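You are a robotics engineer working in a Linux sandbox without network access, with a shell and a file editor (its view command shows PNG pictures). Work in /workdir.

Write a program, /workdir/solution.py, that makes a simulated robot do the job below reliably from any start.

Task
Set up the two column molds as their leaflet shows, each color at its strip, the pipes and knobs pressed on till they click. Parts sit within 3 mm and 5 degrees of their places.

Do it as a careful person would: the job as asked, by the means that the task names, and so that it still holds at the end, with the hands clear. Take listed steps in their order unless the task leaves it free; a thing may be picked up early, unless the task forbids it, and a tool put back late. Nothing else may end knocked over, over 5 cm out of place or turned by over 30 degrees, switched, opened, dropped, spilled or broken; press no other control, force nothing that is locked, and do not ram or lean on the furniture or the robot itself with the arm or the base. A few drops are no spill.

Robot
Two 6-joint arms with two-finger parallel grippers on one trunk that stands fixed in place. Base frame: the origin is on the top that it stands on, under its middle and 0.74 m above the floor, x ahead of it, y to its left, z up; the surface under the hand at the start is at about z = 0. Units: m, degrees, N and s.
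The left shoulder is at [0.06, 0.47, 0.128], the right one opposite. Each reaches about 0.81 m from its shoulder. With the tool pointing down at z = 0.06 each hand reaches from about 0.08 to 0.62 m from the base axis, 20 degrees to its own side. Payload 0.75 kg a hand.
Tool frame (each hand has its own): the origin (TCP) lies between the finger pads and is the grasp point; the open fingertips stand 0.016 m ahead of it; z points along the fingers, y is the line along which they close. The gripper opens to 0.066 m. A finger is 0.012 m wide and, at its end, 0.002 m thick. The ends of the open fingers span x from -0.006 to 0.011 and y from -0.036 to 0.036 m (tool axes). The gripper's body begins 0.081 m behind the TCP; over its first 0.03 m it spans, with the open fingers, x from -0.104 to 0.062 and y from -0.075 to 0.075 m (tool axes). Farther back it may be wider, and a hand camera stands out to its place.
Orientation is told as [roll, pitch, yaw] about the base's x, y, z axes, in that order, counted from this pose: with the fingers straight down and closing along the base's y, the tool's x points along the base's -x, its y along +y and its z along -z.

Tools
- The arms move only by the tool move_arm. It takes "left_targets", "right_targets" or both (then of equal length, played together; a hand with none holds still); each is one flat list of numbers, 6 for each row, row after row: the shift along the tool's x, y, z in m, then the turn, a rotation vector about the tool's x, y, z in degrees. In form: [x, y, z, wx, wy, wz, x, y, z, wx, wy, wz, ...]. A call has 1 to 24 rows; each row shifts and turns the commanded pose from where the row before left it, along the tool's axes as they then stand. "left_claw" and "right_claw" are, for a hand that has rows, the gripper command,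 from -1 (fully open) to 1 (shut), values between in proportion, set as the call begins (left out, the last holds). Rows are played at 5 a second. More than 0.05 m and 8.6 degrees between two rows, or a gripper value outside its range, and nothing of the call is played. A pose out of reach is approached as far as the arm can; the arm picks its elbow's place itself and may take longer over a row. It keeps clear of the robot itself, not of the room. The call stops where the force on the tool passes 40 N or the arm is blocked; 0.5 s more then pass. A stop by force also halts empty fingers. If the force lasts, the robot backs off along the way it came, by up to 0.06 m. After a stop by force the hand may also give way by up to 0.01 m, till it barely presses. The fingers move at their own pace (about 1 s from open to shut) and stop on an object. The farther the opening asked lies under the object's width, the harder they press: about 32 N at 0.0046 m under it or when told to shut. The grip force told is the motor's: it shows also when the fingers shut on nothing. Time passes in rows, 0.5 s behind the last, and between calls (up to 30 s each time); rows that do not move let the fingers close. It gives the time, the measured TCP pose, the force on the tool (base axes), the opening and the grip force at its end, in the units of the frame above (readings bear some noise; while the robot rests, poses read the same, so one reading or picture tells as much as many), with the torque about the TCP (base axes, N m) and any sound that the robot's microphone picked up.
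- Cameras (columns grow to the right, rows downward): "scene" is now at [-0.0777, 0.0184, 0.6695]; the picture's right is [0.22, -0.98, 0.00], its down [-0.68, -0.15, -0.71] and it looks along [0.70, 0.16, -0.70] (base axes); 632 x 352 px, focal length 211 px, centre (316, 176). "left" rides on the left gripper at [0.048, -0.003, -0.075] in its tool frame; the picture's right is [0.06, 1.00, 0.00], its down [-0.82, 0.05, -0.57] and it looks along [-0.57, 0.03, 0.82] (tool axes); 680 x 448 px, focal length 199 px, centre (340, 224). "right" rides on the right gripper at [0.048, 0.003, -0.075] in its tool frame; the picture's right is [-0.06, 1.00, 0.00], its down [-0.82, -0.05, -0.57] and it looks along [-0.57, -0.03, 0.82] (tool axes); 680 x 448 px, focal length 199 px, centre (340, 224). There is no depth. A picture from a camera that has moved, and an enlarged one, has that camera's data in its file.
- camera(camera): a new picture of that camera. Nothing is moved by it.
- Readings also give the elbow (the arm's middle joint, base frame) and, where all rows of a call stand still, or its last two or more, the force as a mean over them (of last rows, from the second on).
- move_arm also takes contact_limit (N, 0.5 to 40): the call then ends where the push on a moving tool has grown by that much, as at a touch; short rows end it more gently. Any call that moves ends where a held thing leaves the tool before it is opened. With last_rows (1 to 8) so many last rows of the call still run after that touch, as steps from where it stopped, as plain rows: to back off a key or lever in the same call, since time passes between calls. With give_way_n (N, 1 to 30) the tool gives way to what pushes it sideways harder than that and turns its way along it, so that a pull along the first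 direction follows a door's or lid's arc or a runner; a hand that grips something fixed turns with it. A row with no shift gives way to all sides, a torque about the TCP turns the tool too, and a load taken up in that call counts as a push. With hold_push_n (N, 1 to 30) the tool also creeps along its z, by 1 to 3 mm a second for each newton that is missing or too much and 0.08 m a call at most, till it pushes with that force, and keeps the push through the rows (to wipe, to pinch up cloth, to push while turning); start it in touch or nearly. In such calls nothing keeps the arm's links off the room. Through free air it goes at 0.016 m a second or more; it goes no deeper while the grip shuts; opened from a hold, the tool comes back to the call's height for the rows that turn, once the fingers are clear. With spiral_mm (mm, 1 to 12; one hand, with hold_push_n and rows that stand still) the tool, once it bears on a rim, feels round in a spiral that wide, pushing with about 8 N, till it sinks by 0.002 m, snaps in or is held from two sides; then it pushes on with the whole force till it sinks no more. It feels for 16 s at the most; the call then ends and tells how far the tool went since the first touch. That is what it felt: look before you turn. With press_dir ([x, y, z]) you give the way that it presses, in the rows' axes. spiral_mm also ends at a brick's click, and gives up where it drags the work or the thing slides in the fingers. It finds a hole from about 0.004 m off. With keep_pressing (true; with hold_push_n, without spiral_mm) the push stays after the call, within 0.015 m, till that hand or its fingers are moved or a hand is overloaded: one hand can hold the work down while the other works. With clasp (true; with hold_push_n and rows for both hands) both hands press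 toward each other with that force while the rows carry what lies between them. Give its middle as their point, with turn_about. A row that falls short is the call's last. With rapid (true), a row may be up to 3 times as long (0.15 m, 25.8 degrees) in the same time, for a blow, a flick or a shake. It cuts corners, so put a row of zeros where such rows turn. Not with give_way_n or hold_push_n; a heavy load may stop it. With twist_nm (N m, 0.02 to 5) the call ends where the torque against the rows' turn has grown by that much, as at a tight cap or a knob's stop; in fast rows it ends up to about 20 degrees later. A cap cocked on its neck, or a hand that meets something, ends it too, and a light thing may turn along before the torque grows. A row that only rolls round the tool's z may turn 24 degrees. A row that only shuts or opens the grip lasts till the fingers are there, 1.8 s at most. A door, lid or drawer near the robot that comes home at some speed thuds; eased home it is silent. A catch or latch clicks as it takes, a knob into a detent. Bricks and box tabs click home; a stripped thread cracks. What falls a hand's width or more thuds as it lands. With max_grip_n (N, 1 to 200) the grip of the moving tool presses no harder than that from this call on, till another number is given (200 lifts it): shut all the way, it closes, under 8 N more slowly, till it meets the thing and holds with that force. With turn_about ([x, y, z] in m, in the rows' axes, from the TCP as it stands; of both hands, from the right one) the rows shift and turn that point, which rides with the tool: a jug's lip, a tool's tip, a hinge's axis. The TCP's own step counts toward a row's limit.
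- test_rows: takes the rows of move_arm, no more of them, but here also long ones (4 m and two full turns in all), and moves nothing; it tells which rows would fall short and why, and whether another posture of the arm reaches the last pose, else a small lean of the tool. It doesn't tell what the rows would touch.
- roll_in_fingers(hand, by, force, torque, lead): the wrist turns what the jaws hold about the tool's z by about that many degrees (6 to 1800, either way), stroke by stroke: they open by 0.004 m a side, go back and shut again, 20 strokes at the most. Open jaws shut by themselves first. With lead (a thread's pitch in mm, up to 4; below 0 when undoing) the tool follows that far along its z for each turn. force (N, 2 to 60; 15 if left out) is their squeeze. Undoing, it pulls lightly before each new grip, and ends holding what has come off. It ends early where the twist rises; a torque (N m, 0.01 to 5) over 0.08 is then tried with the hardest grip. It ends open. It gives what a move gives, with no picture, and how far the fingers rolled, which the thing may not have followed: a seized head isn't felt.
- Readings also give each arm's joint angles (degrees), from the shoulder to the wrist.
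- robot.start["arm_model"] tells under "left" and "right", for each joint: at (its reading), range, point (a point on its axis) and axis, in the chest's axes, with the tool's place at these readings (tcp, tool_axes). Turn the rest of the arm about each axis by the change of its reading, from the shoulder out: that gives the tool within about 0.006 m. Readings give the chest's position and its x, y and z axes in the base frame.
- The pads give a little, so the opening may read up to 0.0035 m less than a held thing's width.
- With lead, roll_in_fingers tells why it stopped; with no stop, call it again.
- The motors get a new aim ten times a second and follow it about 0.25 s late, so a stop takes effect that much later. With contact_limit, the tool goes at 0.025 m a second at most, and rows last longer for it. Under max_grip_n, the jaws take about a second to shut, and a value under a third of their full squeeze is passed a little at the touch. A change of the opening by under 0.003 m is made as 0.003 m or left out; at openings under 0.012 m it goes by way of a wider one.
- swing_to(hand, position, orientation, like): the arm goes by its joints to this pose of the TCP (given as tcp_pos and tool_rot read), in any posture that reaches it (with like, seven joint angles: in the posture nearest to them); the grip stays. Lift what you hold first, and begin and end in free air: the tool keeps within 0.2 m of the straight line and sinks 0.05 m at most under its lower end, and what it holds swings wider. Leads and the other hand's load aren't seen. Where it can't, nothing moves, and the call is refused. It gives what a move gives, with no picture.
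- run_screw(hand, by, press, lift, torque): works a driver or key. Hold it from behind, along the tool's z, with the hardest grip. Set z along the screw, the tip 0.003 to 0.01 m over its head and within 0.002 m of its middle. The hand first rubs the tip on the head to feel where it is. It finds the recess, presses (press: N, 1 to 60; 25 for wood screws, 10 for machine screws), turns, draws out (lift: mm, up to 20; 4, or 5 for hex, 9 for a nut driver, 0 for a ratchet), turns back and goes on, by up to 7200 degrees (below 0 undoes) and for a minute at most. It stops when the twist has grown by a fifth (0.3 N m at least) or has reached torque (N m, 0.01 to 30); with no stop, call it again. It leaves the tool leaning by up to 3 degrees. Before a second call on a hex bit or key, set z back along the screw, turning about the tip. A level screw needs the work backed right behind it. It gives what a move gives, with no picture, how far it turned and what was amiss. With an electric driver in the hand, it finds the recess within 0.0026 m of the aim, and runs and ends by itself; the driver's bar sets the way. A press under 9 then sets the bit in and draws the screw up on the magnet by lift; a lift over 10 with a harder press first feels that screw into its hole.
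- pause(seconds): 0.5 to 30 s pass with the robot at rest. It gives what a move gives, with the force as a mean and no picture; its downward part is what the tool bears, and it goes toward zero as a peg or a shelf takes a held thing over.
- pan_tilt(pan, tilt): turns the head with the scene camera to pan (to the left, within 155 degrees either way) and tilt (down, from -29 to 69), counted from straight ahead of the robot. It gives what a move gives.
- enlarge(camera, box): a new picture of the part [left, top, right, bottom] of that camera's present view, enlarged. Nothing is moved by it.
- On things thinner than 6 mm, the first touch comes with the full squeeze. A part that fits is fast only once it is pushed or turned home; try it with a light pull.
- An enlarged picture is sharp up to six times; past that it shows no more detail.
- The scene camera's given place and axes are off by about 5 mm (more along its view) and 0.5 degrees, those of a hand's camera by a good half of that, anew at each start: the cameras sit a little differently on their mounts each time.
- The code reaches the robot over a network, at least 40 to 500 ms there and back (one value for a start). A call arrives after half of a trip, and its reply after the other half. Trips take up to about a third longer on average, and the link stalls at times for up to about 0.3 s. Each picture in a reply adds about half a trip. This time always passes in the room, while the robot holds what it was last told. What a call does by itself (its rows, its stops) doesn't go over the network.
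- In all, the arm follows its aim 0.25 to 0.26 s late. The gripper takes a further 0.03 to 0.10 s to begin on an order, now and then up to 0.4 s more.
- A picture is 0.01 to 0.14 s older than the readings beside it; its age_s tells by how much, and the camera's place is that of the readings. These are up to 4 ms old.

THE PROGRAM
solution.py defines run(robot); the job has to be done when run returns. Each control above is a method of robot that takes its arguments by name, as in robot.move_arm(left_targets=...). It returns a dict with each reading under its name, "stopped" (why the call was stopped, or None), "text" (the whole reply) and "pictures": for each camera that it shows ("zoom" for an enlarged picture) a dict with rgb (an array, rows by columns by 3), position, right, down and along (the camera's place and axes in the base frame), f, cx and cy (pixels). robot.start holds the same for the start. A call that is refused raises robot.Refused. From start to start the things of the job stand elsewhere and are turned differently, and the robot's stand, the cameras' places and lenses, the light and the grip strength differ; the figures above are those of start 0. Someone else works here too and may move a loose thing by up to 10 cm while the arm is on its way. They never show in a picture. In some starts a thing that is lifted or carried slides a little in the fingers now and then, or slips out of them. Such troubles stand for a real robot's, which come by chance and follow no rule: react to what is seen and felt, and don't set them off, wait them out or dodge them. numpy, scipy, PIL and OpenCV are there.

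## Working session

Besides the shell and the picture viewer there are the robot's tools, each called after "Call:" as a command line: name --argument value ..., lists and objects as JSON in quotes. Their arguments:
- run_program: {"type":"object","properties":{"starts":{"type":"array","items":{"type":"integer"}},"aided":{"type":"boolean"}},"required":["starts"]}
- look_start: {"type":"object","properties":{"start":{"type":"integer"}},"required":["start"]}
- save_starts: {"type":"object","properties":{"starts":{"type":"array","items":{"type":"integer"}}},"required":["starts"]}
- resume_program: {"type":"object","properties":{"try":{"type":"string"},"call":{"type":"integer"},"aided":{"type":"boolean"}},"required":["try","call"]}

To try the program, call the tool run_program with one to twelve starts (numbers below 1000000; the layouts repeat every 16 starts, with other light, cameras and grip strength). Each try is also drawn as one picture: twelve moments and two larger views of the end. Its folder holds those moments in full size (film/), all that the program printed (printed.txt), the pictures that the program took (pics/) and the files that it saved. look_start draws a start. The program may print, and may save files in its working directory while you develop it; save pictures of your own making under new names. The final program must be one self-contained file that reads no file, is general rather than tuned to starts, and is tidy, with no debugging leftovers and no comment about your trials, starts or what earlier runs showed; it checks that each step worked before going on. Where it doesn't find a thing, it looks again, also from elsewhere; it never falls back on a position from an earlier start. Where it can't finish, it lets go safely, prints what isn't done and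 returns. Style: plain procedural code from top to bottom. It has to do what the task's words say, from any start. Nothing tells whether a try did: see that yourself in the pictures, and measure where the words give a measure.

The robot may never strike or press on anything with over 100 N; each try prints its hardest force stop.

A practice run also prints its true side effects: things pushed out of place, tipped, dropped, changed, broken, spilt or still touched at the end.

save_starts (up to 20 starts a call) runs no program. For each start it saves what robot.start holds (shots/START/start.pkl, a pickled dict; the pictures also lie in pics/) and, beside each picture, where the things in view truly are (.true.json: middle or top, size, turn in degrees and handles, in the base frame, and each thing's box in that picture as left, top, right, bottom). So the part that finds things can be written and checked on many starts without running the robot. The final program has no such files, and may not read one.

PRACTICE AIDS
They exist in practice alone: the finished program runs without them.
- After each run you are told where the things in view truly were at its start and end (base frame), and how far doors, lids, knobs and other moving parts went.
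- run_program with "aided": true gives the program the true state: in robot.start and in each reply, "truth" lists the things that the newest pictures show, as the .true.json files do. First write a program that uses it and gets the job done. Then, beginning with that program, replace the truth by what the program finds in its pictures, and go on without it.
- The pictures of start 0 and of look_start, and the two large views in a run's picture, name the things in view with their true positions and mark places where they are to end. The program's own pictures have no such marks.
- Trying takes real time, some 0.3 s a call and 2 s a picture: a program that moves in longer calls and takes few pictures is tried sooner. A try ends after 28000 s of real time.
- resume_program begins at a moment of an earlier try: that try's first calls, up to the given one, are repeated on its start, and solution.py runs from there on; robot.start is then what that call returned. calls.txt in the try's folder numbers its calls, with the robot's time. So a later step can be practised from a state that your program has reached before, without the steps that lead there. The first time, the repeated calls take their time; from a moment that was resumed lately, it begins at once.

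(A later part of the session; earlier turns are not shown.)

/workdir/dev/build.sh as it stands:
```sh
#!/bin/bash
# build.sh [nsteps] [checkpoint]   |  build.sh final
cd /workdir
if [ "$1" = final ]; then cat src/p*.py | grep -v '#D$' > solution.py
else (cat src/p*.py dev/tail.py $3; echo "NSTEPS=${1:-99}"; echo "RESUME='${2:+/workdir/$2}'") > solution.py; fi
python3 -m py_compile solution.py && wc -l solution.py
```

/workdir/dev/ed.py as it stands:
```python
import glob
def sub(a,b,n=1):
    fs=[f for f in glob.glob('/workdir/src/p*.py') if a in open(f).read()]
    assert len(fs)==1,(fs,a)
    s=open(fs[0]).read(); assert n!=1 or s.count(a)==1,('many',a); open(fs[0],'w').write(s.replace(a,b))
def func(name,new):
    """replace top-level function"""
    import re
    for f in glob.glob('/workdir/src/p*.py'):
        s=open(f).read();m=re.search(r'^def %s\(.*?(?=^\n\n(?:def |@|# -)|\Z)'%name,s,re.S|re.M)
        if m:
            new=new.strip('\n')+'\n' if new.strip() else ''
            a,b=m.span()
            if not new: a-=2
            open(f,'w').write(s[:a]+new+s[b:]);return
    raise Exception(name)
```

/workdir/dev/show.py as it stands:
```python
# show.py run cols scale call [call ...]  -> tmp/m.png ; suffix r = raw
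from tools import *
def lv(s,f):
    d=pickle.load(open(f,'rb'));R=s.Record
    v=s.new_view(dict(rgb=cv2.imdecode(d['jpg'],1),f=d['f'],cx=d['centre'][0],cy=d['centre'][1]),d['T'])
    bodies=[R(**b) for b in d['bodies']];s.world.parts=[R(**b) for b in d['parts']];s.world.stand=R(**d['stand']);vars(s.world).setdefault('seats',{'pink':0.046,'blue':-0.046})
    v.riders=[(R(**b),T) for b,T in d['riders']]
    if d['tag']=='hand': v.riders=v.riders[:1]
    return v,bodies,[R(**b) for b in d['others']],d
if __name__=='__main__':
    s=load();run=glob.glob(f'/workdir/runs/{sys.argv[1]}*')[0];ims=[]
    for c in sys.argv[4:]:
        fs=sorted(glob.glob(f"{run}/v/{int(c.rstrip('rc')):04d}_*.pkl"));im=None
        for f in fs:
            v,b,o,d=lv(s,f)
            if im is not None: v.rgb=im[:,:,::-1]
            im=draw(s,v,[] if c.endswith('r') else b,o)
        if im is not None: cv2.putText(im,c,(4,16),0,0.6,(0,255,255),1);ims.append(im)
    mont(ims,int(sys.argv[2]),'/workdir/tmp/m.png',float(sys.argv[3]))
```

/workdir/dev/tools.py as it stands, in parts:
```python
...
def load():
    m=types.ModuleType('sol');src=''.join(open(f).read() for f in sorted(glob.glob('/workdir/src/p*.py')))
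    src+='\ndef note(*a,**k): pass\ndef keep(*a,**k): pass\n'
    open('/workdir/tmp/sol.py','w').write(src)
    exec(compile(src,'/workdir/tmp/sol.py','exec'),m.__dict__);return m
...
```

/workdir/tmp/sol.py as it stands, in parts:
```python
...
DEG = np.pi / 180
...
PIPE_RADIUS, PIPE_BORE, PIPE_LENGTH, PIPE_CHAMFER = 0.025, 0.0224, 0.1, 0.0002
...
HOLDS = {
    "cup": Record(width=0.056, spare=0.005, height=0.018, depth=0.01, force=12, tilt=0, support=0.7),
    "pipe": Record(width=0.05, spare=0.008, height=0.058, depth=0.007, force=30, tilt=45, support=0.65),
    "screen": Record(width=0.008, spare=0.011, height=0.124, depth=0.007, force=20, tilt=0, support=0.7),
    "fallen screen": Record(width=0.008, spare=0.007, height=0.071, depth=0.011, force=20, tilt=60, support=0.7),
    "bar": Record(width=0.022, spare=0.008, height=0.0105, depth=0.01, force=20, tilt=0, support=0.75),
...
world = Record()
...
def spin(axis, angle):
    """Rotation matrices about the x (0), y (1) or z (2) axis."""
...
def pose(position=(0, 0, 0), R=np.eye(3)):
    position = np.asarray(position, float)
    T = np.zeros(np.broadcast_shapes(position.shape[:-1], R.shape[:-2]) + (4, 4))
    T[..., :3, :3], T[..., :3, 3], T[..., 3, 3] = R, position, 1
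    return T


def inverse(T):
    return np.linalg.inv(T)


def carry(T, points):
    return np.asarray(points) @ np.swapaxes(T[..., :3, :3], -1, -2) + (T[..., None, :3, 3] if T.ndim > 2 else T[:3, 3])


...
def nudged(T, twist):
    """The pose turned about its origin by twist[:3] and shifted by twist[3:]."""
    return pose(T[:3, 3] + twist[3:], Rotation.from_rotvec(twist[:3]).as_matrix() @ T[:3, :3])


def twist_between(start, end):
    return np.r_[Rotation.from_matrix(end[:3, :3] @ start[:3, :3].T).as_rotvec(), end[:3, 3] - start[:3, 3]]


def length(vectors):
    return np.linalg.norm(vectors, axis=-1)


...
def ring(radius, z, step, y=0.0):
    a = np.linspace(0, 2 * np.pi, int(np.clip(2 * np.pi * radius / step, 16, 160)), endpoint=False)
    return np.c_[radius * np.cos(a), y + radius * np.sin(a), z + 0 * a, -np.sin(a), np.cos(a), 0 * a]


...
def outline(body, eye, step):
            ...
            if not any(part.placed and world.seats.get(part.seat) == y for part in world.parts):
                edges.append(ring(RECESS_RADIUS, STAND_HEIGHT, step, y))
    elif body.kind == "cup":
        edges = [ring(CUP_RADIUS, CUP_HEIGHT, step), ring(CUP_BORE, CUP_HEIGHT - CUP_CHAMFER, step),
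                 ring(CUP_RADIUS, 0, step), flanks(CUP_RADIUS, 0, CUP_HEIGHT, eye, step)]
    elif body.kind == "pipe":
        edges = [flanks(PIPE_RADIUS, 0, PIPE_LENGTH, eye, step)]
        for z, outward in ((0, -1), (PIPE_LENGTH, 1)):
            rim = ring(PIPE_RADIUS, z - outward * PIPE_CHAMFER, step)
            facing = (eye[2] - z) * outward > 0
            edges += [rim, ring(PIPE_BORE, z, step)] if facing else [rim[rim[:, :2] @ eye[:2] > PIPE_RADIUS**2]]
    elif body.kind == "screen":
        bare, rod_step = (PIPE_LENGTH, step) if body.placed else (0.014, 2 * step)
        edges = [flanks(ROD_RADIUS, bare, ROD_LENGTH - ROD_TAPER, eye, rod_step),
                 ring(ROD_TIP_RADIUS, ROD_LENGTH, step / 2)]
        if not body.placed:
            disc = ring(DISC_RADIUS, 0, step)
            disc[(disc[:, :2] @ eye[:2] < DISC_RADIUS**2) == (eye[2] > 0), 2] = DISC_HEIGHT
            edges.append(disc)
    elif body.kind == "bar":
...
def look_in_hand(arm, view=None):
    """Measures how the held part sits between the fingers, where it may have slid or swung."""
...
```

```bash
cd /workdir/dev; cat > t4.py <<'EOF'
from show import *
s=load();DEG=s.DEG;rng=np.random.default_rng(0);out=[]
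fs=[]
for run in sorted(glob.glob('/workdir/runs/046_*')+glob.glob('/workdir/runs/040_*')):
    L=[l.split() for l in open(run+'/log.txt') if 'in hand pipe' in l]
    fs+=[f'{run}/v/{int(l[0]):04d}_hand.pkl' for l in L[:2]+L[-2:-1]]
for f in fs:
    v,b,o,d=lv(s,f);part=b[0];side=min(d['arms'],key=lambda k:np.linalg.norm(d['arms'][k]['tool'][:3,3]-part.T[:3,3]));A=d['arms'][side]
    s.tool_pose=lambda arm:A['tool'];arm=s.Record(held=part,hold=s.HOLDS['pipe']);s.world.arms={'a':arm}
    s.world.parts=[p for p in s.world.parts if p.T is None or np.abs(p.T-part.T).max()>1e-6];s.hand_view=lambda *a:v
    ih=A['in_hand'];res=[]
    for k in (0,-4,4):
        rim=s.pose(s.carry(ih,0.1*s.UP));arm.in_hand=rim@s.pose(R=s.spin(1,k*DEG))@s.inverse(rim)@ih
        s.look_in_hand(arm,v);res.append((s.twist_between(ih,arm.in_hand)[1]/DEG,part.support,part.shown))
    res=np.array(res);eye=s.carry(s.inverse(part.T),v.T[:3,3]);out.append((np.hypot(*eye[:2])*1000,np.ptp(res[:,0]),*res[0]))
    if np.ptp(res[:,0])>1.5 or abs(res[0,0])>1.5 or res[0,1]<0.8: print(f[14:],'eye off axis %.0f'%out[-1][0],res[:,0],res[:,1],res[0,2])
out=np.array(out);print(len(out),'near axis',(out[:,0]<25).sum(),'median spread',np.median(out[:,1]),'>1.5:',(out[:,1]>1.5).sum(),'support',np.percentile(out[:,3],[0,10,50]))
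EOF
python t4.py | tail -22; python - <<'EOF'
from ed import *
sub('''            rim = ring(PIPE_RADIUS, z - outward * PIPE_CHAMFER, step)
            facing = (eye[2] - z) * outward > 0
            edges += [rim, ring(PIPE_BORE, z, step)] if facing else [rim[rim[:, :2] @ eye[:2] > PIPE_RADIUS**2]]
''','''            rim, bore = ring(PIPE_RADIUS, z - outward * PIPE_CHAMFER, step), ring(PIPE_BORE, z, step)
            if (eye[2] - z) * outward < 0:
                at_near_end = bore[:, :2] + (eye[:2] - bore[:, :2]) * min(PIPE_LENGTH / abs(eye[2] - z), 1)
                bore = bore[(length(at_near_end) < PIPE_BORE - 0.001) & (not body.placed)]
                rim = rim[rim[:, :2] @ eye[:2] > PIPE_RADIUS**2]
            edges += [rim, bore]
''')
EOF
echo AFTER; python t4.py | tail -22
```

```text
AFTERTraceback (most recent call last):
  File "/workdir/dev/t4.py", line 14, in <module>
    s.look_in_hand(arm,v);res.append((s.twist_between(ih,arm.in_hand)[1]/DEG,part.support,part.shown))
    ~~~~~~~~~~~~~~^^^^^^^
  File "/workdir/tmp/sol.py", line 1698, in look_in_hand
    note("in hand", part.kind, twist_between(before, arm.in_hand)[:3] / DEG, twist_between(before, arm.in_hand)[3:] * 1000, [f[0] for f in fits[1:]], part.shown, arm.opening)  #D
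                                                                                                                                                                  ^^^^^^^^^^^
AttributeError: 'types.SimpleNamespace' object has no attribute 'opening'
Traceback (most recent call last):
  File "/workdir/dev/t4.py", line 14, in <module>
    s.look_in_hand(arm,v);res.append((s.twist_between(ih,arm.in_hand)[1]/DEG,part.support,part.shown))
    ~~~~~~~~~~~~~~^^^^^^^
  File "/workdir/tmp/sol.py", line 1701, in look_in_hand
    note("in hand", part.kind, twist_between(before, arm.in_hand)[:3] / DEG, twist_between(before, arm.in_hand)[3:] * 1000, [f[0] for f in fits[1:]], part.shown, arm.opening)  #D
                                                                                                                                                                  ^^^^^^^^^^^
AttributeError: 'types.SimpleNamespace' object has no attribute 'opening'
```

```bash
cd /workdir/dev; sed -i "s/arm=s.Record(held=part,/arm=s.Record(opening=0,held=part,/" t4.py; cp ../src/p3_edges.py ../tmp/p3_new.py; cp ../tmp/src_ctx11a/p3_edges.py ../src/; python t4.py | tail -14; cp ../tmp/p3_new.py ../src/p3_edges.py; echo AFTER; python t4.py | tail -14
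```

```text
040_start129/v/0158_hand.pkl eye off axis 49 [-0.122 -1.975 -0.555] [0.906 0.956 0.865] 180.0
040_start131/v/0195_hand.pkl eye off axis 39 [ 0.013 -0.025 -2.374] [0.96  0.933 0.867] 178.0
040_start132/v/0125_hand.pkl eye off axis 46 [-0.39  -0.464  2.415] [0.859 0.865 0.813] 192.0
040_start136/v/0150_hand.pkl eye off axis 46 [-0.051 -2.698  2.6  ] [0.949 0.807 0.893] 188.0
040_start142/v/0205_hand.pkl eye off axis 46 [0.094 0.01  2.018] [0.861 0.852 0.907] 185.0
040_start143/v/0158_hand.pkl eye off axis 23 [ 0.187 -3.067  2.493] [1.04  0.955 0.989] 100.0
046_start140/v/0255_hand.pkl eye off axis 15 [ 0.188 -3.257  2.854] [0.997 0.955 0.965] 95.0
046_start142/v/0168_hand.pkl eye off axis 46 [-0.004  0.76   2.514] [0.947 0.859 0.918] 186.0
046_start143/v/0115_hand.pkl eye off axis 46 [ 0.017 -3.189 -0.309] [0.903 0.854 0.963] 191.0
046_start147/v/0172_hand.pkl eye off axis 38 [ 0.006 -2.148 -1.609] [0.973 0.943 0.893] 168.0
57 near axis 2 median spread 0.47260339654096345 >1.5: 10 support [0.833 0.876 0.949]
AFTER
040_start129/v/0158_hand.pkl eye off axis 49 [-0.122 -1.975 -0.555] [0.906 0.956 0.865] 180.0
040_start132/v/0125_hand.pkl eye off axis 46 [-0.39  -0.464  2.415] [0.859 0.865 0.813] 192.0
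040_start136/v/0150_hand.pkl eye off axis 46 [-0.051 -2.698  2.6  ] [0.949 0.807 0.893] 188.0
040_start142/v/0205_hand.pkl eye off axis 46 [0.094 0.01  2.018] [0.861 0.852 0.907] 185.0
040_start143/v/0158_hand.pkl eye off axis 28 [ 0.449 -1.449 -2.577] [0.997 0.946 0.896] 132.0
046_start140/v/0255_hand.pkl eye off axis 14 [0.445 1.667 4.153] [1.    0.829 0.905] 138.0
046_start142/v/0168_hand.pkl eye off axis 46 [-0.004  0.76   2.514] [0.947 0.859 0.918] 186.0
046_start143/v/0115_hand.pkl eye off axis 46 [ 0.017 -3.189 -0.309] [0.903 0.854 0.963] 191.0
57 near axis 1 median spread 0.4580036538515455 >1.5: 8 support [0.833 0.876 0.938]
```

```bash
cd /workdir/dev; cat > t5.py <<'EOF'
from show import *
s=load();DEG=s.DEG
for c,tw in (('0158',[-0.1,7.8,-0.2,8.6,0.2,6.8]),('0158',[0]*6),('0160',[0]*6),('0162',[0]*6),('0169',[0]*6),('0231',[0]*6)):
    v,b,o,d=lv(s,f'/workdir/runs/046_start140/v/{c}_hand.pkl');part=b[0];A=d['arms']['left']
    s.tool_pose=lambda arm:A['tool'];arm=s.Record(opening=0,held=part,hold=s.HOLDS['pipe']);s.world.arms={'a':arm}
    s.world.parts=[p for p in s.world.parts if p.T is None or np.abs(p.T-part.T).max()>1e-6];s.hand_view=lambda *a:v
    ih=A['in_hand'];arm.in_hand=s.nudged(ih,-np.array(tw)*([DEG]*3+[.001]*3));s.note=lambda *a:print(c,a[2],a[3],np.array(a[4]))
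    s.look_in_hand(arm,v)
EOF
python t5.py
```

```text
0158 [ 0.156 -0.764  0.507] [-1.844 -0.41  -0.718] [0.936 0.864]
0158 [ 0.233 -8.201  0.603] [-10.549  -0.687  -7.422] [0.782 0.921]
0160 [ 0.303 -8.278  0.782] [-10.398  -1.014  -6.994] [0.92  0.929]
0162 [ 0.312 -8.144  0.807] [-10.236  -1.045  -6.89 ] [0.92  0.971]
0169 [ 0.366 -8.072  0.947] [-10.118  -1.238  -6.803] [0.912 0.95 ]
0231 [ 0.334 -0.007  0.859] [-0.03  -1.16   0.022] [0.898 0.81 ]
```

```bash
cd /workdir
dev/build.sh 99; cp -r src tmp/src_ctx11b; cat dev/sum.sh
```

```text
2099 solution.py
#!/bin/bash
# sum.sh RUN : one-line-per-event summary
for d in /workdir/runs/$1*; do echo "--- $(basename $d) $(tail -1 $d/log.txt) | $(tail -1 $d/printed.txt | cut -c1-100)"
 awk '/==== STEP/ && !/\(in /{st=$4" "$5} /TROUBLE|EXC|STOPPED|HEARD|FAULT/ && !/heard: snap/{print "   ",st,substr($0,1,170)} /no entry/{n[st]++} / plan .*False/{r=r" "st} END{s="";for(k in n)s=s" "k":"n[k]; if(s!=""||r!="")print "    misses"s" relays"r}' $d/log.txt; done
```

Call:
run_program --starts '[146,148,149,150,151,152,153,154,155,156,157,158]'

```text
start 146: the program ran to its end; ended at 521 s after 390 calls; force stops 0; side effects: none; picture: runs/047_start146/film.png
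truly, at the start (base frame, m): pipe end cup middle [0.166, 0.183, 0.012], turned -35.0 degrees; pink flower screen middle [0.366, 0.272, 0.071], turned 143.0 degrees; pipe end cup middle [0.329, -0.047, 0.012], turned -17.0 degrees; blue star screen middle [0.168, -0.016, 0.071], turned -137.0 degrees; wooden guide bar middle [0.481, 0.136, 0.008], turned -101.0 degrees; clear mold pipe middle [0.484, 0.372, 0.025], turned 89.0 degrees; pink pull knob middle [0.219, 0.266, 0.01], turned -23.0 degrees; clear mold pipe middle [0.436, -0.089, 0.025], turned 19.0 degrees; blue pull knob middle [0.243, 0.031, 0.01], turned -36.0 degrees; column mold stand middle [0.365, 0.1, 0.011], turned -90.0 degrees; letter n block middle [0.305, -0.2, 0.014], turned -94.0 degrees; heart block middle [0.375, -0.2, 0.014], turned -93.0 degrees; letter p block middle [0.305, -0.255, 0.014], turned -85.0 degrees; letter o block middle [0.375, -0.255, 0.014], turned -87.0 degrees; column mold leaflet middle [0.621, 0.103, 0.133], turned -90.0 degrees; red clamp nut middle [0.27, -0.35, 0.007], turned 0.0 degrees
truly, at the end (base frame, m): pipe end cup middle [0.366, 0.146, 0.024], turned -3.0 degrees; pink flower screen middle [0.366, 0.146, 0.089], turned 123.0 degrees; pipe end cup middle [0.365, 0.053, 0.024], turned 7.0 degrees; blue star screen middle [0.365, 0.053, 0.089], turned -91.0 degrees; wooden guide bar middle [0.366, 0.1, 0.121], turned 90.0 degrees; clear mold pipe middle [0.366, 0.146, 0.068], turned 32.0 degrees; pink pull knob middle [0.366, 0.146, 0.158], turned 3.0 degrees; clear mold pipe middle [0.365, 0.053, 0.068], turned -60.0 degrees; blue pull knob middle [0.365, 0.053, 0.158], turned -18.0 degrees; embosser bed middle [0.365, -0.39, 0.022], turned -90.0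 degrees; embosser leaflet middle [0.629, -0.39, 0.133], turned -90.0 degrees; clamp frame middle [0.47, -0.39, 0.005], turned -90.0 degrees; red clamp nut middle [0.27, -0.43, 0.007], turned 0.0 degrees; red clamp nut middle [0.27, -0.35, 0.007], turned 0.0 degrees; letter o block middle [0.375, -0.255, 0.014], turned -87.0 degrees; letter p block middle [0.305, -0.255, 0.014], turned -85.0 degrees
Both molds are set up.

start 148: the program ran to its end; ended at 546 s after 421 calls; force stops 0; side effects: none; picture: runs/047_start148/film.png
truly, at the start (base frame, m): pipe end cup middle [0.484, 0.176, 0.012], turned 180.0 degrees; pink flower screen middle [0.332, 0.253, 0.071], turned -62.0 degrees; pipe end cup middle [0.268, -0.061, 0.012], turned 151.0 degrees; blue star screen middle [0.375, -0.042, 0.071], turned 117.0 degrees; wooden guide bar middle [0.47, 0.052, 0.008], turned -105.0 degrees; clear mold pipe middle [0.467, 0.288, 0.025], turned 155.0 degrees; pink pull knob middle [0.276, 0.108, 0.01], turned 78.0 degrees; clear mold pipe middle [0.466, -0.182, 0.025], turned -98.0 degrees; blue pull knob middle [0.194, 0.119, 0.01], turned -136.0 degrees; column mold stand middle [0.365, 0.1, 0.011], turned -90.0 degrees; heart block middle [0.375, -0.2, 0.014], turned -93.0 degrees; letter n block middle [0.305, -0.2, 0.014], turned -94.0 degrees; letter o block middle [0.375, -0.255, 0.014], turned -87.0 degrees; letter p block middle [0.305, -0.255, 0.014], turned -85.0 degrees; column mold leaflet middle [0.629, 0.1, 0.133], turned -90.0 degrees; red clamp nut middle [0.27, -0.35, 0.007], turned 0.0 degrees
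truly, at the end (base frame, m): pipe end cup middle [0.366, 0.146, 0.024], turned -78.0 degrees; pink flower screen middle [0.366, 0.145, 0.089], turned -78.0 degrees; pipe end cup middle [0.365, 0.053, 0.024], turned 176.0 degrees; blue star screen middle [0.365, 0.054, 0.089], turned -179.0 degrees; wooden guide bar middle [0.366, 0.099, 0.121], turned -90.0 degrees; clear mold pipe middle [0.365, 0.053, 0.068], turned -168.0 degrees; pink pull knob middle [0.366, 0.145, 0.158], turned -106.0 degrees; clear mold pipe middle [0.366, 0.146, 0.068], turned 41.0 degrees; blue pull knob middle [0.365, 0.054, 0.158], turned -109.0 degrees; embosser bed middle [0.365, -0.39, 0.022], turned -90.0 degrees; red clamp nut middle [0.27, -0.43, 0.007], turned 0.0 degrees; clamp frame middle [0.47, -0.39, 0.005], turned -90.0 degrees; embosser leaflet middle [0.629, -0.39, 0.133], turned -90.0 degrees; red clamp nut middle [0.27, -0.35, 0.007], turned 0.0 degrees; letter o block middle [0.375, -0.255, 0.014], turned -87.0 degrees; letter p block middle [0.305, -0.255, 0.014], turned -85.0 degrees
Trouble: it is not seen to sit in its place
Both molds are set up.

start 149: the program ran to its end; ended at 463 s after 353 calls; force stops 0; side effects: none; picture: runs/047_start149/film.png
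truly, at the start (base frame, m): pipe end cup middle [0.335, 0.248, 0.012], turned -157.0 degrees; pink flower screen middle [0.266, 0.149, 0.071], turned -15.0 degrees; pipe end cup middle [0.26, -0.125, 0.012], turned -130.0 degrees; blue star screen middle [0.125, 0.113, 0.071], turned 162.0 degrees; wooden guide bar middle [0.471, 0.107, 0.008], turned 71.0 degrees; clear mold pipe middle [0.46, 0.33, 0.025], turned 178.0 degrees; pink pull knob middle [0.266, 0.068, 0.01], turned -2.0 degrees; clear mold pipe middle [0.377, -0.08, 0.025], turned -8.0 degrees; blue pull knob middle [0.199, -0.034, 0.01], turned 166.0 degrees; column mold stand middle [0.365, 0.1, 0.011], turned -90.0 degrees; letter n block middle [0.305, -0.2, 0.014], turned -94.0 degrees; heart block middle [0.375, -0.2, 0.014], turned -93.0 degrees; column mold leaflet middle [0.629, 0.1, 0.133], turned -90.0 degrees; letter p block middle [0.305, -0.255, 0.014], turned -85.0 degrees; letter o block middle [0.375, -0.255, 0.014], turned -87.0 degrees; red clamp nut middle [0.27, -0.35, 0.007], turned 0.0 degrees
truly, at the end (base frame, m): pipe end cup middle [0.365, 0.054, 0.024], turned -163.0 degrees; pink flower screen middle [0.366, 0.145, 0.089], turned -1.0 degrees; pipe end cup middle [0.366, 0.145, 0.024], turned 53.0 degrees; blue star screen middle [0.365, 0.054, 0.089], turned -169.0 degrees; wooden guide bar middle [0.366, 0.099, 0.121], turned 89.0 degrees; clear mold pipe middle [0.366, 0.145, 0.068], turned 31.0 degrees; pink pull knob middle [0.366, 0.145, 0.158], turned 116.0 degrees; clear mold pipe middle [0.365, 0.054, 0.068], turned -136.0 degrees; blue pull knob middle [0.365, 0.054, 0.158], turned -168.0 degrees; embosser bed middle [0.365, -0.39, 0.022], turned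 -90.0 degrees; red clamp nut middle [0.27, -0.43, 0.007], turned 0.0 degrees; clamp frame middle [0.47, -0.39, 0.005], turned -90.0 degrees; embosser leaflet middle [0.629, -0.39, 0.133], turned -90.0 degrees; red clamp nut middle [0.27, -0.35, 0.007], turned 0.0 degrees; letter o block middle [0.375, -0.255, 0.014], turned -87.0 degrees; letter p block middle [0.305, -0.255, 0.014], turned -85.0 degrees
Both molds are set up.

start 150: the program ran to its end; ended at 600 s after 462 calls; force stops 0; side effects: none; picture: runs/047_start150/film.png
truly, at the start (base frame, m): pipe end cup middle [0.304, 0.255, 0.012], turned 173.0 degrees; pink flower screen middle [0.165, -0.026, 0.071], turned -154.0 degrees; pipe end cup middle [0.398, 0.242, 0.012], turned -148.0 degrees; blue star screen middle [0.374, -0.053, 0.071], turned 68.0 degrees; wooden guide bar middle [0.456, 0.081, 0.008], turned -81.0 degrees; clear mold pipe middle [0.478, 0.226, 0.025], turned -1.0 degrees; pink pull knob middle [0.212, 0.058, 0.01], turned 138.0 degrees; clear mold pipe middle [0.451, -0.153, 0.025], turned -126.0 degrees; blue pull knob middle [0.258, -0.036, 0.01], turned 59.0 degrees; letter n block middle [0.305, -0.2, 0.014], turned -94.0 degrees; column mold stand middle [0.365, 0.1, 0.011], turned -90.0 degrees; heart block middle [0.375, -0.2, 0.014], turned -93.0 degrees; letter p block middle [0.305, -0.255, 0.014], turned -85.0 degrees; letter o block middle [0.375, -0.255, 0.014], turned -87.0 degrees; red clamp nut middle [0.27, -0.35, 0.007], turned 0.0 degrees; column mold leaflet middle [0.629, 0.1, 0.133], turned -90.0 degrees
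truly, at the end (base frame, m): pipe end cup middle [0.365, 0.145, 0.024], turned 170.0 degrees; pink flower screen middle [0.365, 0.146, 0.089], turned -126.0 degrees; pipe end cup middle [0.365, 0.053, 0.024], turned -161.0 degrees; blue star screen middle [0.366, 0.053, 0.089], turned 144.0 degrees; wooden guide bar middle [0.365, 0.099, 0.121], turned -91.0 degrees; clear mold pipe middle [0.365, 0.053, 0.068], turned 31.0 degrees; pink pull knob middle [0.365, 0.146, 0.158], turned 165.0 degrees; clear mold pipe middle [0.365, 0.145, 0.068], turned 86.0 degrees; blue pull knob middle [0.366, 0.053, 0.158], turned 70.0 degrees; embosser bed middle [0.365, -0.39, 0.022], turned -90.0 degrees; embosser leaflet middle [0.629, -0.39, 0.133], turned -90.0 degrees; clamp frame middle [0.47, -0.39, 0.005], turned -90.0 degrees; red clamp nut middle [0.27, -0.43, 0.007], turned 0.0 degrees; red clamp nut middle [0.27, -0.35, 0.007], turned 0.0 degrees; letter o block middle [0.375, -0.255, 0.014], turned -87.0 degrees; letter p block middle [0.305, -0.255, 0.014], turned -85.0 degrees
Trouble: it slipped out of the fingers
Both molds are set up.

start 151: the program ran to its end; ended at 616 s after 398 calls; force stops 0; side effects: none; picture: runs/047_start151/film.png
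truly, at the start (base frame, m): pipe end cup middle [0.269, 0.26, 0.012], turned 95.0 degrees; pink flower screen middle [0.359, 0.281, 0.071], turned -129.0 degrees; pipe end cup middle [0.251, -0.058, 0.012], turned 6.0 degrees; blue star screen middle [0.405, -0.144, 0.071], turned 113.0 degrees; wooden guide bar middle [0.197, 0.097, 0.008], turned 104.0 degrees; clear mold pipe middle [0.472, 0.367, 0.025], turned -180.0 degrees; pink pull knob middle [0.123, 0.154, 0.01], turned -94.0 degrees; clear mold pipe middle [0.456, -0.034, 0.025], turned 35.0 degrees; blue pull knob middle [0.26, 0.099, 0.01], turned -67.0 degrees; column mold stand middle [0.365, 0.1, 0.011], turned -90.0 degrees; letter n block middle [0.305, -0.2, 0.014], turned -94.0 degrees; heart block middle [0.375, -0.2, 0.014], turned -93.0 degrees; letter p block middle [0.305, -0.255, 0.014], turned -85.0 degrees; letter o block middle [0.375, -0.255, 0.014], turned -87.0 degrees; column mold leaflet middle [0.629, 0.1, 0.133], turned -90.0 degrees; red clamp nut middle [0.27, -0.35, 0.007], turned 0.0 degrees
truly, at the end (base frame, m): pipe end cup middle [0.366, 0.146, 0.024], turned 75.0 degrees; pink flower screen middle [0.366, 0.145, 0.089], turned -148.0 degrees; pipe end cup middle [0.366, 0.054, 0.024], turned 35.0 degrees; blue star screen middle [0.366, 0.054, 0.089], turned -55.0 degrees; wooden guide bar middle [0.367, 0.1, 0.121], turned 90.0 degrees; clear mold pipe middle [0.366, 0.146, 0.068], turned 37.0 degrees; pink pull knob middle [0.366, 0.145, 0.158], turned -70.0 degrees; clear mold pipe middle [0.366, 0.054, 0.068], turned -165.0 degrees; blue pull knob middle [0.366, 0.054, 0.158], turned -61.0 degrees; embosser bed middle [0.365, -0.39, 0.022], turned -90.0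 degrees; red clamp nut middle [0.27, -0.43, 0.007], turned 0.0 degrees; embosser leaflet middle [0.629, -0.39, 0.133], turned -90.0 degrees; clamp frame middle [0.47, -0.39, 0.005], turned -90.0 degrees; red clamp nut middle [0.27, -0.35, 0.007], turned 0.0 degrees; letter o block middle [0.375, -0.255, 0.014], turned -87.0 degrees; letter p block middle [0.305, -0.255, 0.014], turned -85.0 degrees
Both molds are set up.

start 152: the program ran to its end; ended at 515 s after 393 calls; force stops 0; side effects: none; picture: runs/047_start152/film.png
truly, at the start (base frame, m): pipe end cup middle [0.176, 0.191, 0.012], turned 40.0 degrees; pink flower screen middle [0.363, 0.452, 0.071], turned -8.0 degrees; pipe end cup middle [0.315, 0.039, 0.012], turned 76.0 degrees; blue star screen middle [0.441, -0.07, 0.071], turned 156.0 degrees; wooden guide bar middle [0.234, 0.375, 0.008], turned -8.0 degrees; clear mold pipe middle [0.472, 0.312, 0.025], turned 75.0 degrees; pink pull knob middle [0.209, 0.298, 0.01], turned 170.0 degrees; clear mold pipe middle [0.434, 0.05, 0.025], turned -178.0 degrees; blue pull knob middle [0.202, 0.064, 0.01], turned -165.0 degrees; embosser bed middle [0.365, -0.29, 0.022], turned -90.0 degrees; red clamp nut middle [0.27, -0.33, 0.007], turned 0.0 degrees; clamp frame middle [0.47, -0.29, 0.005], turned -90.0 degrees; column mold stand middle [0.365, 0.2, 0.011], turned -90.0 degrees; embosser leaflet middle [0.629, -0.29, 0.133], turned -90.0 degrees; red clamp nut middle [0.27, -0.25, 0.007], turned 0.0 degrees; letter o block middle [0.375, -0.155, 0.014], turned -87.0 degrees
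truly, at the end (base frame, m): pipe end cup middle [0.365, 0.245, 0.024], turned 82.0 degrees; pink flower screen middle [0.366, 0.246, 0.089], turned -40.0 degrees; pipe end cup middle [0.365, 0.154, 0.024], turned 100.0 degrees; blue star screen middle [0.366, 0.153, 0.089], turned -159.0 degrees; wooden guide bar middle [0.366, 0.199, 0.121], turned -91.0 degrees; clear mold pipe middle [0.365, 0.245, 0.068], turned 29.0 degrees; pink pull knob middle [0.366, 0.246, 0.158], turned -173.0 degrees; clear mold pipe middle [0.365, 0.154, 0.068], turned -121.0 degrees; blue pull knob middle [0.366, 0.153, 0.158], turned -150.0 degrees; embosser bed middle [0.365, -0.29, 0.022], turned -90.0 degrees; red clamp nut middle [0.27, -0.33, 0.007], turned 0.0 degrees; clamp frame middle [0.47, -0.29, 0.005], turned -90.0 degrees; embosser leaflet middle [0.629, -0.29, 0.133], turned -90.0 degrees; red clamp nut middle [0.27, -0.25, 0.007], turned 0.0 degrees; column mold stand middle [0.365, 0.2, 0.011], turned -90.0 degrees; column mold leaflet middle [0.629, 0.2, 0.133], turned -90.0 degrees
Both molds are set up.

start 153: the program ran to its end; ended at 515 s after 390 calls; force stops 0; side effects: none; picture: runs/047_start153/film.png
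truly, at the start (base frame, m): pipe end cup middle [0.233, 0.265, 0.012], turned 163.0 degrees; pink flower screen middle [0.202, 0.082, 0.071], turned 5.0 degrees; pipe end cup middle [0.209, -0.029, 0.012], turned 48.0 degrees; blue star screen middle [0.271, -0.124, 0.071], turned -146.0 degrees; wooden guide bar middle [0.417, 0.105, 0.008], turned -70.0 degrees; clear mold pipe middle [0.384, 0.266, 0.025], turned 17.0 degrees; pink pull knob middle [0.235, 0.173, 0.01], turned 92.0 degrees; clear mold pipe middle [0.397, -0.06, 0.025], turned 31.0 degrees; blue pull knob middle [0.115, -0.031, 0.01], turned 178.0 degrees; clamp frame middle [0.42, -0.39, 0.005], turned -90.0 degrees; embosser bed middle [0.315, -0.39, 0.022], turned -90.0 degrees; embosser leaflet middle [0.579, -0.39, 0.133], turned -90.0 degrees; red clamp nut middle [0.22, -0.43, 0.007], turned 0.0 degrees; red clamp nut middle [0.22, -0.35, 0.007], turned 0.0 degrees; letter o block middle [0.325, -0.255, 0.014], turned -87.0 degrees; letter p block middle [0.255, -0.255, 0.014], turned -85.0 degrees
truly, at the end (base frame, m): pipe end cup middle [0.316, 0.145, 0.024], turned 163.0 degrees; pink flower screen middle [0.316, 0.145, 0.089], turned 20.0 degrees; pipe end cup middle [0.315, 0.053, 0.024], turned 79.0 degrees; blue star screen middle [0.315, 0.053, 0.089], turned -70.0 degrees; wooden guide bar middle [0.316, 0.099, 0.121], turned -90.0 degrees; clear mold pipe middle [0.316, 0.145, 0.068], turned 23.0 degrees; pink pull knob middle [0.316, 0.145, 0.158], turned -150.0 degrees; clear mold pipe middle [0.315, 0.053, 0.068], turned -27.0 degrees; blue pull knob middle [0.315, 0.053, 0.158], turned -121.0 degrees; embosser leaflet middle [0.579, -0.39, 0.133], turned -90.0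 degrees; embosser bed middle [0.315, -0.39, 0.022], turned -90.0 degrees; clamp frame middle [0.42, -0.39, 0.005], turned -90.0 degrees; red clamp nut middle [0.22, -0.43, 0.007], turned 0.0 degrees; red clamp nut middle [0.22, -0.35, 0.007], turned 0.0 degrees; letter o block middle [0.325, -0.255, 0.014], turned -87.0 degrees; letter p block middle [0.255, -0.255, 0.014], turned -85.0 degrees
Both molds are set up.

start 154: the program ran to its end; ended at 491 s after 384 calls; force stops 0; side effects: none; picture: runs/047_start154/film.png
truly, at the start (base frame, m): pipe end cup middle [0.144, 0.187, 0.012], turned -7.0 degrees; pink flower screen middle [0.344, 0.246, 0.071], turned 22.0 degrees; pipe end cup middle [0.111, -0.055, 0.012], turned -112.0 degrees; blue star screen middle [0.299, -0.053, 0.071], turned 68.0 degrees; wooden guide bar middle [0.49, 0.095, 0.008], turned -96.0 degrees; clear mold pipe middle [0.457, 0.331, 0.025], turned -140.0 degrees; pink pull knob middle [0.266, 0.123, 0.01], turned 58.0 degrees; clear mold pipe middle [0.455, -0.124, 0.025], turned -159.0 degrees; blue pull knob middle [0.233, -0.017, 0.01], turned -69.0 degrees; heart block middle [0.375, -0.2, 0.014], turned -93.0 degrees; letter n block middle [0.305, -0.2, 0.014], turned -94.0 degrees; column mold stand middle [0.365, 0.1, 0.011], turned -90.0 degrees; letter o block middle [0.375, -0.255, 0.014], turned -87.0 degrees; letter p block middle [0.305, -0.255, 0.014], turned -85.0 degrees; column mold leaflet middle [0.629, 0.1, 0.133], turned -90.0 degrees; red clamp nut middle [0.27, -0.35, 0.007], turned 0.0 degrees
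truly, at the end (base frame, m): pipe end cup middle [0.365, 0.054, 0.024], turned 17.0 degrees; pink flower screen middle [0.365, 0.146, 0.089], turned 23.0 degrees; pipe end cup middle [0.366, 0.146, 0.024], turned -98.0 degrees; blue star screen middle [0.365, 0.053, 0.089], turned 93.0 degrees; wooden guide bar middle [0.365, 0.099, 0.121], turned 90.0 degrees; clear mold pipe middle [0.366, 0.146, 0.068], turned 44.0 degrees; pink pull knob middle [0.365, 0.146, 0.158], turned 95.0 degrees; clear mold pipe middle [0.365, 0.054, 0.068], turned -61.0 degrees; blue pull knob middle [0.365, 0.053, 0.158], turned -70.0 degrees; embosser bed middle [0.365, -0.39, 0.022], turned -90.0 degrees; red clamp nut middle [0.27, -0.43, 0.007], turned 0.0 degrees; clamp frame middle [0.47, -0.39, 0.005], turned -90.0 degrees; embosser leaflet middle [0.629, -0.39, 0.133], turned -90.0 degrees; red clamp nut middle [0.27, -0.35, 0.007], turned 0.0 degrees; letter o block middle [0.375, -0.255, 0.014], turned -87.0 degrees; letter p block middle [0.305, -0.255, 0.014], turned -85.0 degrees
Both molds are set up.

start 155: the program ran to its end; ended at 607 s after 386 calls; force stops 0; side effects: none; picture: runs/047_start155/film.png
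truly, at the start (base frame, m): pipe end cup middle [0.42, 0.271, 0.012], turned -66.0 degrees; pink flower screen middle [0.232, 0.253, 0.071], turned -67.0 degrees; pipe end cup middle [0.294, -0.076, 0.012], turned 158.0 degrees; blue star screen middle [0.182, -0.017, 0.071], turned 44.0 degrees; wooden guide bar middle [0.467, 0.074, 0.008], turned -73.0 degrees; clear mold pipe middle [0.525, 0.372, 0.025], turned 148.0 degrees; pink pull knob middle [0.267, 0.099, 0.01], turned -85.0 degrees; clear mold pipe middle [0.442, -0.076, 0.025], turned 160.0 degrees; blue pull knob middle [0.223, 0.129, 0.01], turned 130.0 degrees; heart block middle [0.375, -0.2, 0.014], turned -93.0 degrees; letter n block middle [0.305, -0.2, 0.014], turned -94.0 degrees; column mold stand middle [0.365, 0.1, 0.011], turned -90.0 degrees; letter o block middle [0.375, -0.255, 0.014], turned -87.0 degrees; letter p block middle [0.305, -0.255, 0.014], turned -85.0 degrees; column mold leaflet middle [0.63, 0.079, 0.133], turned -89.0 degrees; red clamp nut middle [0.27, -0.35, 0.007], turned 0.0 degrees
truly, at the end (base frame, m): pipe end cup middle [0.364, 0.146, 0.024], turned -79.0 degrees; pink flower screen middle [0.364, 0.146, 0.089], turned -69.0 degrees; pipe end cup middle [0.365, 0.055, 0.024], turned 178.0 degrees; blue star screen middle [0.364, 0.055, 0.089], turned 89.0 degrees; wooden guide bar middle [0.365, 0.1, 0.121], turned -90.0 degrees; clear mold pipe middle [0.364, 0.146, 0.068], turned 31.0 degrees; pink pull knob middle [0.364, 0.146, 0.158], turned 22.0 degrees; clear mold pipe middle [0.365, 0.055, 0.068], turned 30.0 degrees; blue pull knob middle [0.364, 0.055, 0.158], turned 141.0 degrees; embosser bed middle [0.365, -0.39, 0.022], turned -90.0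 degrees; clamp frame middle [0.47, -0.39, 0.005], turned -90.0 degrees; embosser leaflet middle [0.629, -0.39, 0.133], turned -90.0 degrees; red clamp nut middle [0.27, -0.43, 0.007], turned 0.0 degrees; red clamp nut middle [0.27, -0.35, 0.007], turned 0.0 degrees; letter o block middle [0.375, -0.255, 0.014], turned -87.0 degrees; letter p block middle [0.305, -0.255, 0.014], turned -85.0 degrees
Both molds are set up.

start 156: the program ran to its end; ended at 475 s after 378 calls; force stops 0; side effects: none; picture: runs/047_start156/film.png
truly, at the start (base frame, m): pipe end cup middle [0.098, 0.219, 0.012], turned 127.0 degrees; pink flower screen middle [0.216, 0.313, 0.071], turned 48.0 degrees; pipe end cup middle [0.134, -0.087, 0.012], turned -50.0 degrees; blue star screen middle [0.205, 0.084, 0.071], turned -115.0 degrees; wooden guide bar middle [0.419, 0.075, 0.008], turned 78.0 degrees; clear mold pipe middle [0.407, 0.287, 0.025], turned -114.0 degrees; pink pull knob middle [0.215, 0.142, 0.01], turned -62.0 degrees; clear mold pipe middle [0.358, -0.122, 0.025], turned -34.0 degrees; blue pull knob middle [0.262, -0.056, 0.01], turned 107.0 degrees; heart block middle [0.325, -0.2, 0.014], turned -93.0 degrees; letter n block middle [0.255, -0.2, 0.014], turned -94.0 degrees; column mold stand middle [0.315, 0.1, 0.011], turned -90.0 degrees; letter o block middle [0.325, -0.255, 0.014], turned -87.0 degrees; letter p block middle [0.255, -0.255, 0.014], turned -85.0 degrees; column mold leaflet middle [0.579, 0.1, 0.133], turned -90.0 degrees; red clamp nut middle [0.22, -0.35, 0.007], turned 0.0 degrees
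truly, at the end (base frame, m): pipe end cup middle [0.315, 0.145, 0.024], turned 161.0 degrees; pink flower screen middle [0.315, 0.146, 0.089], turned 63.0 degrees; pipe end cup middle [0.316, 0.053, 0.024], turned -61.0 degrees; blue star screen middle [0.316, 0.053, 0.089], turned -103.0 degrees; wooden guide bar middle [0.316, 0.099, 0.121], turned -90.0 degrees; clear mold pipe middle [0.316, 0.053, 0.068], turned -144.0 degrees; pink pull knob middle [0.315, 0.146, 0.158], turned 35.0 degrees; clear mold pipe middle [0.315, 0.145, 0.068], turned 31.0 degrees; blue pull knob middle [0.316, 0.053, 0.158], turned -165.0 degrees; embosser leaflet middle [0.579, -0.39, 0.133], turned -90.0 degrees; embosser bed middle [0.315, -0.39, 0.022], turned -90.0 degrees; clamp frame middle [0.42, -0.39, 0.005], turned -90.0 degrees; red clamp nut middle [0.22, -0.43, 0.007], turned 0.0 degrees; red clamp nut middle [0.22, -0.35, 0.007], turned 0.0 degrees; letter o block middle [0.325, -0.255, 0.014], turned -87.0 degrees; letter p block middle [0.255, -0.255, 0.014], turned -85.0 degrees
Trouble: it slipped out of the fingers
Both molds are set up.

start 157: the program ran to its end; ended at 504 s after 404 calls; force stops 0; side effects: none; picture: runs/047_start157/film.png
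truly, at the start (base frame, m): pipe end cup middle [0.257, 0.162, 0.012], turned -64.0 degrees; pink flower screen middle [0.379, 0.251, 0.071], turned -53.0 degrees; pipe end cup middle [0.165, 0.017, 0.012], turned -118.0 degrees; blue star screen middle [0.476, 0.187, 0.071], turned -145.0 degrees; wooden guide bar middle [0.325, 0.375, 0.008], turned 170.0 degrees; clear mold pipe middle [0.456, 0.338, 0.025], turned 90.0 degrees; pink pull knob middle [0.148, 0.172, 0.01], turned -39.0 degrees; clear mold pipe middle [0.411, -0.04, 0.025], turned 9.0 degrees; blue pull knob middle [0.28, -0.042, 0.01], turned 88.0 degrees; embosser bed middle [0.365, -0.39, 0.022], turned -90.0 degrees; clamp frame middle [0.47, -0.39, 0.005], turned -90.0 degrees; red clamp nut middle [0.27, -0.43, 0.007], turned 0.0 degrees; red clamp nut middle [0.27, -0.35, 0.007], turned 0.0 degrees; embosser leaflet middle [0.629, -0.39, 0.133], turned -90.0 degrees; letter o block middle [0.375, -0.255, 0.014], turned -87.0 degrees; letter p block middle [0.305, -0.255, 0.014], turned -85.0 degrees
truly, at the end (base frame, m): pipe end cup middle [0.365, 0.053, 0.024], turned -51.0 degrees; pink flower screen middle [0.366, 0.145, 0.089], turned -66.0 degrees; pipe end cup middle [0.366, 0.145, 0.024], turned -106.0 degrees; blue star screen middle [0.364, 0.053, 0.089], turned -150.0 degrees; wooden guide bar middle [0.366, 0.098, 0.121], turned 89.0 degrees; clear mold pipe middle [0.366, 0.145, 0.068], turned 179.0 degrees; pink pull knob middle [0.366, 0.145, 0.158], turned -23.0 degrees; clear mold pipe middle [0.365, 0.053, 0.068], turned -134.0 degrees; blue pull knob middle [0.364, 0.053, 0.158], turned 169.0 degrees; embosser bed middle [0.365, -0.39, 0.022], turned -90.0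 degrees; red clamp nut middle [0.27, -0.43, 0.007], turned 0.0 degrees; clamp frame middle [0.47, -0.39, 0.005], turned -90.0 degrees; embosser leaflet middle [0.629, -0.39, 0.133], turned -90.0 degrees; red clamp nut middle [0.27, -0.35, 0.007], turned 0.0 degrees; letter o block middle [0.375, -0.255, 0.014], turned -87.0 degrees; letter p block middle [0.305, -0.255, 0.014], turned -85.0 degrees
Trouble: it was not where it had been seen
Both molds are set up.

start 158: the program ran to its end; ended at 500 s after 398 calls; force stops 0; side effects: none; picture: runs/047_start158/film.png
truly, at the start (base frame, m): pipe end cup middle [0.117, 0.227, 0.012], turned 127.0 degrees; pink flower screen middle [0.273, 0.132, 0.071], turned -112.0 degrees; pipe end cup middle [0.46, -0.132, 0.012], turned -115.0 degrees; blue star screen middle [0.263, 0.012, 0.071], turned 125.0 degrees; wooden guide bar middle [0.446, 0.003, 0.008], turned 99.0 degrees; clear mold pipe middle [0.45, 0.301, 0.025], turned -59.0 degrees; pink pull knob middle [0.154, 0.096, 0.01], turned 51.0 degrees; clear mold pipe middle [0.367, -0.032, 0.025], turned -91.0 degrees; blue pull knob middle [0.215, 0.229, 0.01], turned -8.0 degrees; letter n block middle [0.305, -0.15, 0.014], turned -94.0 degrees; heart block middle [0.375, -0.15, 0.014], turned -93.0 degrees; column mold stand middle [0.365, 0.15, 0.011], turned -90.0 degrees; letter p block middle [0.305, -0.205, 0.014], turned -85.0 degrees; letter o block middle [0.375, -0.205, 0.014], turned -87.0 degrees; red clamp nut middle [0.27, -0.3, 0.007], turned 0.0 degrees; column mold leaflet middle [0.623, 0.192, 0.133], turned -91.0 degrees
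truly, at the end (base frame, m): pipe end cup middle [0.366, 0.103, 0.024], turned -160.0 degrees; pink flower screen middle [0.366, 0.196, 0.089], turned -95.0 degrees; pipe end cup middle [0.366, 0.196, 0.024], turned -54.0 degrees; blue star screen middle [0.366, 0.104, 0.089], turned 141.0 degrees; wooden guide bar middle [0.365, 0.15, 0.121], turned 90.0 degrees; clear mold pipe middle [0.366, 0.196, 0.068], turned 44.0 degrees; pink pull knob middle [0.366, 0.196, 0.158], turned 84.0 degrees; clear mold pipe middle [0.366, 0.103, 0.068], turned -75.0 degrees; blue pull knob middle [0.366, 0.104, 0.158], turned 0.0 degrees; embosser bed middle [0.365, -0.34, 0.022], turned -90.0 degrees; red clamp nut middle [0.27, -0.38, 0.007], turned 0.0 degrees; clamp frame middle [0.47, -0.34, 0.005], turned -90.0 degrees; embosser leaflet middle [0.629, -0.34, 0.133], turned -90.0 degrees; red clamp nut middle [0.27, -0.3, 0.007], turned 0.0 degrees; letter o block middle [0.375, -0.205, 0.014], turned -87.0 degrees; letter p block middle [0.305, -0.205, 0.014], turned -85.0 degrees
Trouble: it was not where it had been seen
Both molds are set up.
```

```bash
cd /workdir; dev/sum.sh 047 | cut -c1-200; n=$(grep -n "not seen to sit" runs/047_start148/log.txt | cut -d: -f1); sed -n "$((n-14)),$((n+14))p" runs/047_start148/log.txt | cut -c1-190
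```

```text
--- 047_start146 390 END clock 519.80 real 488 | Both molds are set up.
--- 047_start148 421 END clock 544.70 real 526 | Both molds are set up.
    (screen blue) 260 TROUBLE it is not seen to sit in its place
    misses (screen blue):1 (knob blue):1 relays (pipe pink)
--- 047_start149 353 END clock 461.50 real 459 | Both molds are set up.
--- 047_start150 462 END clock 598.70 real 574 | Both molds are set up.
    (cup pink) 83 STOPPED stopped in row 1 (left hand): the held thing left the tool; the commanded pose is now the measured one
    (cup pink) 83 TROUBLE it slipped out of the fingers
    misses (pipe pink):1 (pipe blue):1 relays (pipe pink) (bar None)
--- 047_start151 398 END clock 613.30 real 548 | Both molds are set up.
    misses (bar None):1 relays (screen blue)
--- 047_start152 393 END clock 514.00 real 480 | Both molds are set up.
    misses relays (screen blue)
--- 047_start153 390 END clock 514.20 real 488 | Both molds are set up.
    misses relays (screen blue)
--- 047_start154 384 END clock 490.10 real 479 | Both molds are set up.
    misses relays (bar None)
--- 047_start155 386 END clock 603.80 real 545 | Both molds are set up.
    misses relays (bar None)
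--- 047_start156 378 END clock 474.10 real 463 | Both molds are set up.
    (cup blue) 49 STOPPED stopped in row 9 (left hand): the held thing left the tool; the commanded pose is now the measured one
    (cup blue) 49 TROUBLE it slipped out of the fingers
    misses (pipe pink):1 relays
--- 047_start157 404 END clock 503.20 real 497 | Both molds are set up.
    (knob blue) 308 TROUBLE it was not where it had been seen
    misses (bar None):2 (knob blue):2 relays
--- 047_start158 398 END clock 498.80 real 469 | Both molds are set up.
    (cup blue) 40 TROUBLE it was not where it had been seen
    misses relays (cup pink)
248   steer [-0.8 -0.6 -0.9] [-0.69 0.37] 6.90
250 in hand screen [-0.021 -0.077 0.034] [-0.511 0.054 0.330] (0.97 0.93) 87 0.006
250 dip screen [1.6 1.0 1.0] [0.7 0.6 -6.5] [-3.8 7.6 -4.3]
251   glide [0.129 -0.088 -0.287] [-0.5 0.5 -1.0]
252   glide [0.255 0.265 -0.064] [-1.7 0.9 -1.7]
252 entry screen 1
252   steer [-0.397 -0.092 -0.064] [-1.6 0.3] 6.71
253   steer [-0.66 -0.27 -0.15] [-0.1 -1.2] 2.70
254   steer [-0.538 -0.160 -0.263] [-0.45 0.72] 5.14
255   steer [-0.73 -0.18 -0.33] [-0.309 -0.356] 5.13
256 lowered [0.61 -0.29 0.63] [0.4 1.5 1.9]
259   glide [0.187 0.033 0.111] [0.9 -0.2 0.2]
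260 sight [-0.258 0.424 -0.192] [1.1 1.3 1.3] ((stand 226 0.94) (pipe 151 0.93) (pipe 162 0.87) (cup 112 0.91) (cup 115 0.86))
260 placed screen blue [0.000 0.000 0.000] 0.000 0.00
260 TROUBLE it is not seen to sit in its place
261   glide [-0.060 -0.054 -0.337] [0.5 -1.9 0.4]
262   travel 2 [-0.487 0.470 0.256] [-1.6 -2.0 -2.8]
265 follow [-0.000 -0.000 -0.000 0.000 -0.000 -0.000] 1.00
266 in place? cup 0.97 151 [0.356 0.425 0.069]
267 in place? cup 0.94 152 [-0.70 -0.01 -0.01]
268 in place? screen 1.00 50 [-0.576 0.390 -0.047]
268 ==== STEP (screen pink) clock 358.40 real 358
271 follow [-0.000 -0.000 -0.000 0.000 -0.000 -0.000] 1.00
272 in place? cup 0.97 151 [0.358 0.423 0.067]
273 in place? cup 0.94 151 [-0.72 -0.02 -0.01]
273 plan screen pink left 0.00 0.004 True
275   travel 1 [-0.241 0.200 0.337] [-1.8 -0.1 0.4]
276 look screen [-0.033 -0.137 0.024] [0.136 -0.073 0.185] 0.94 102 1.00
277   glide [-0.275 -0.079 0.271] [-1.6 0.6 -0.7]
```

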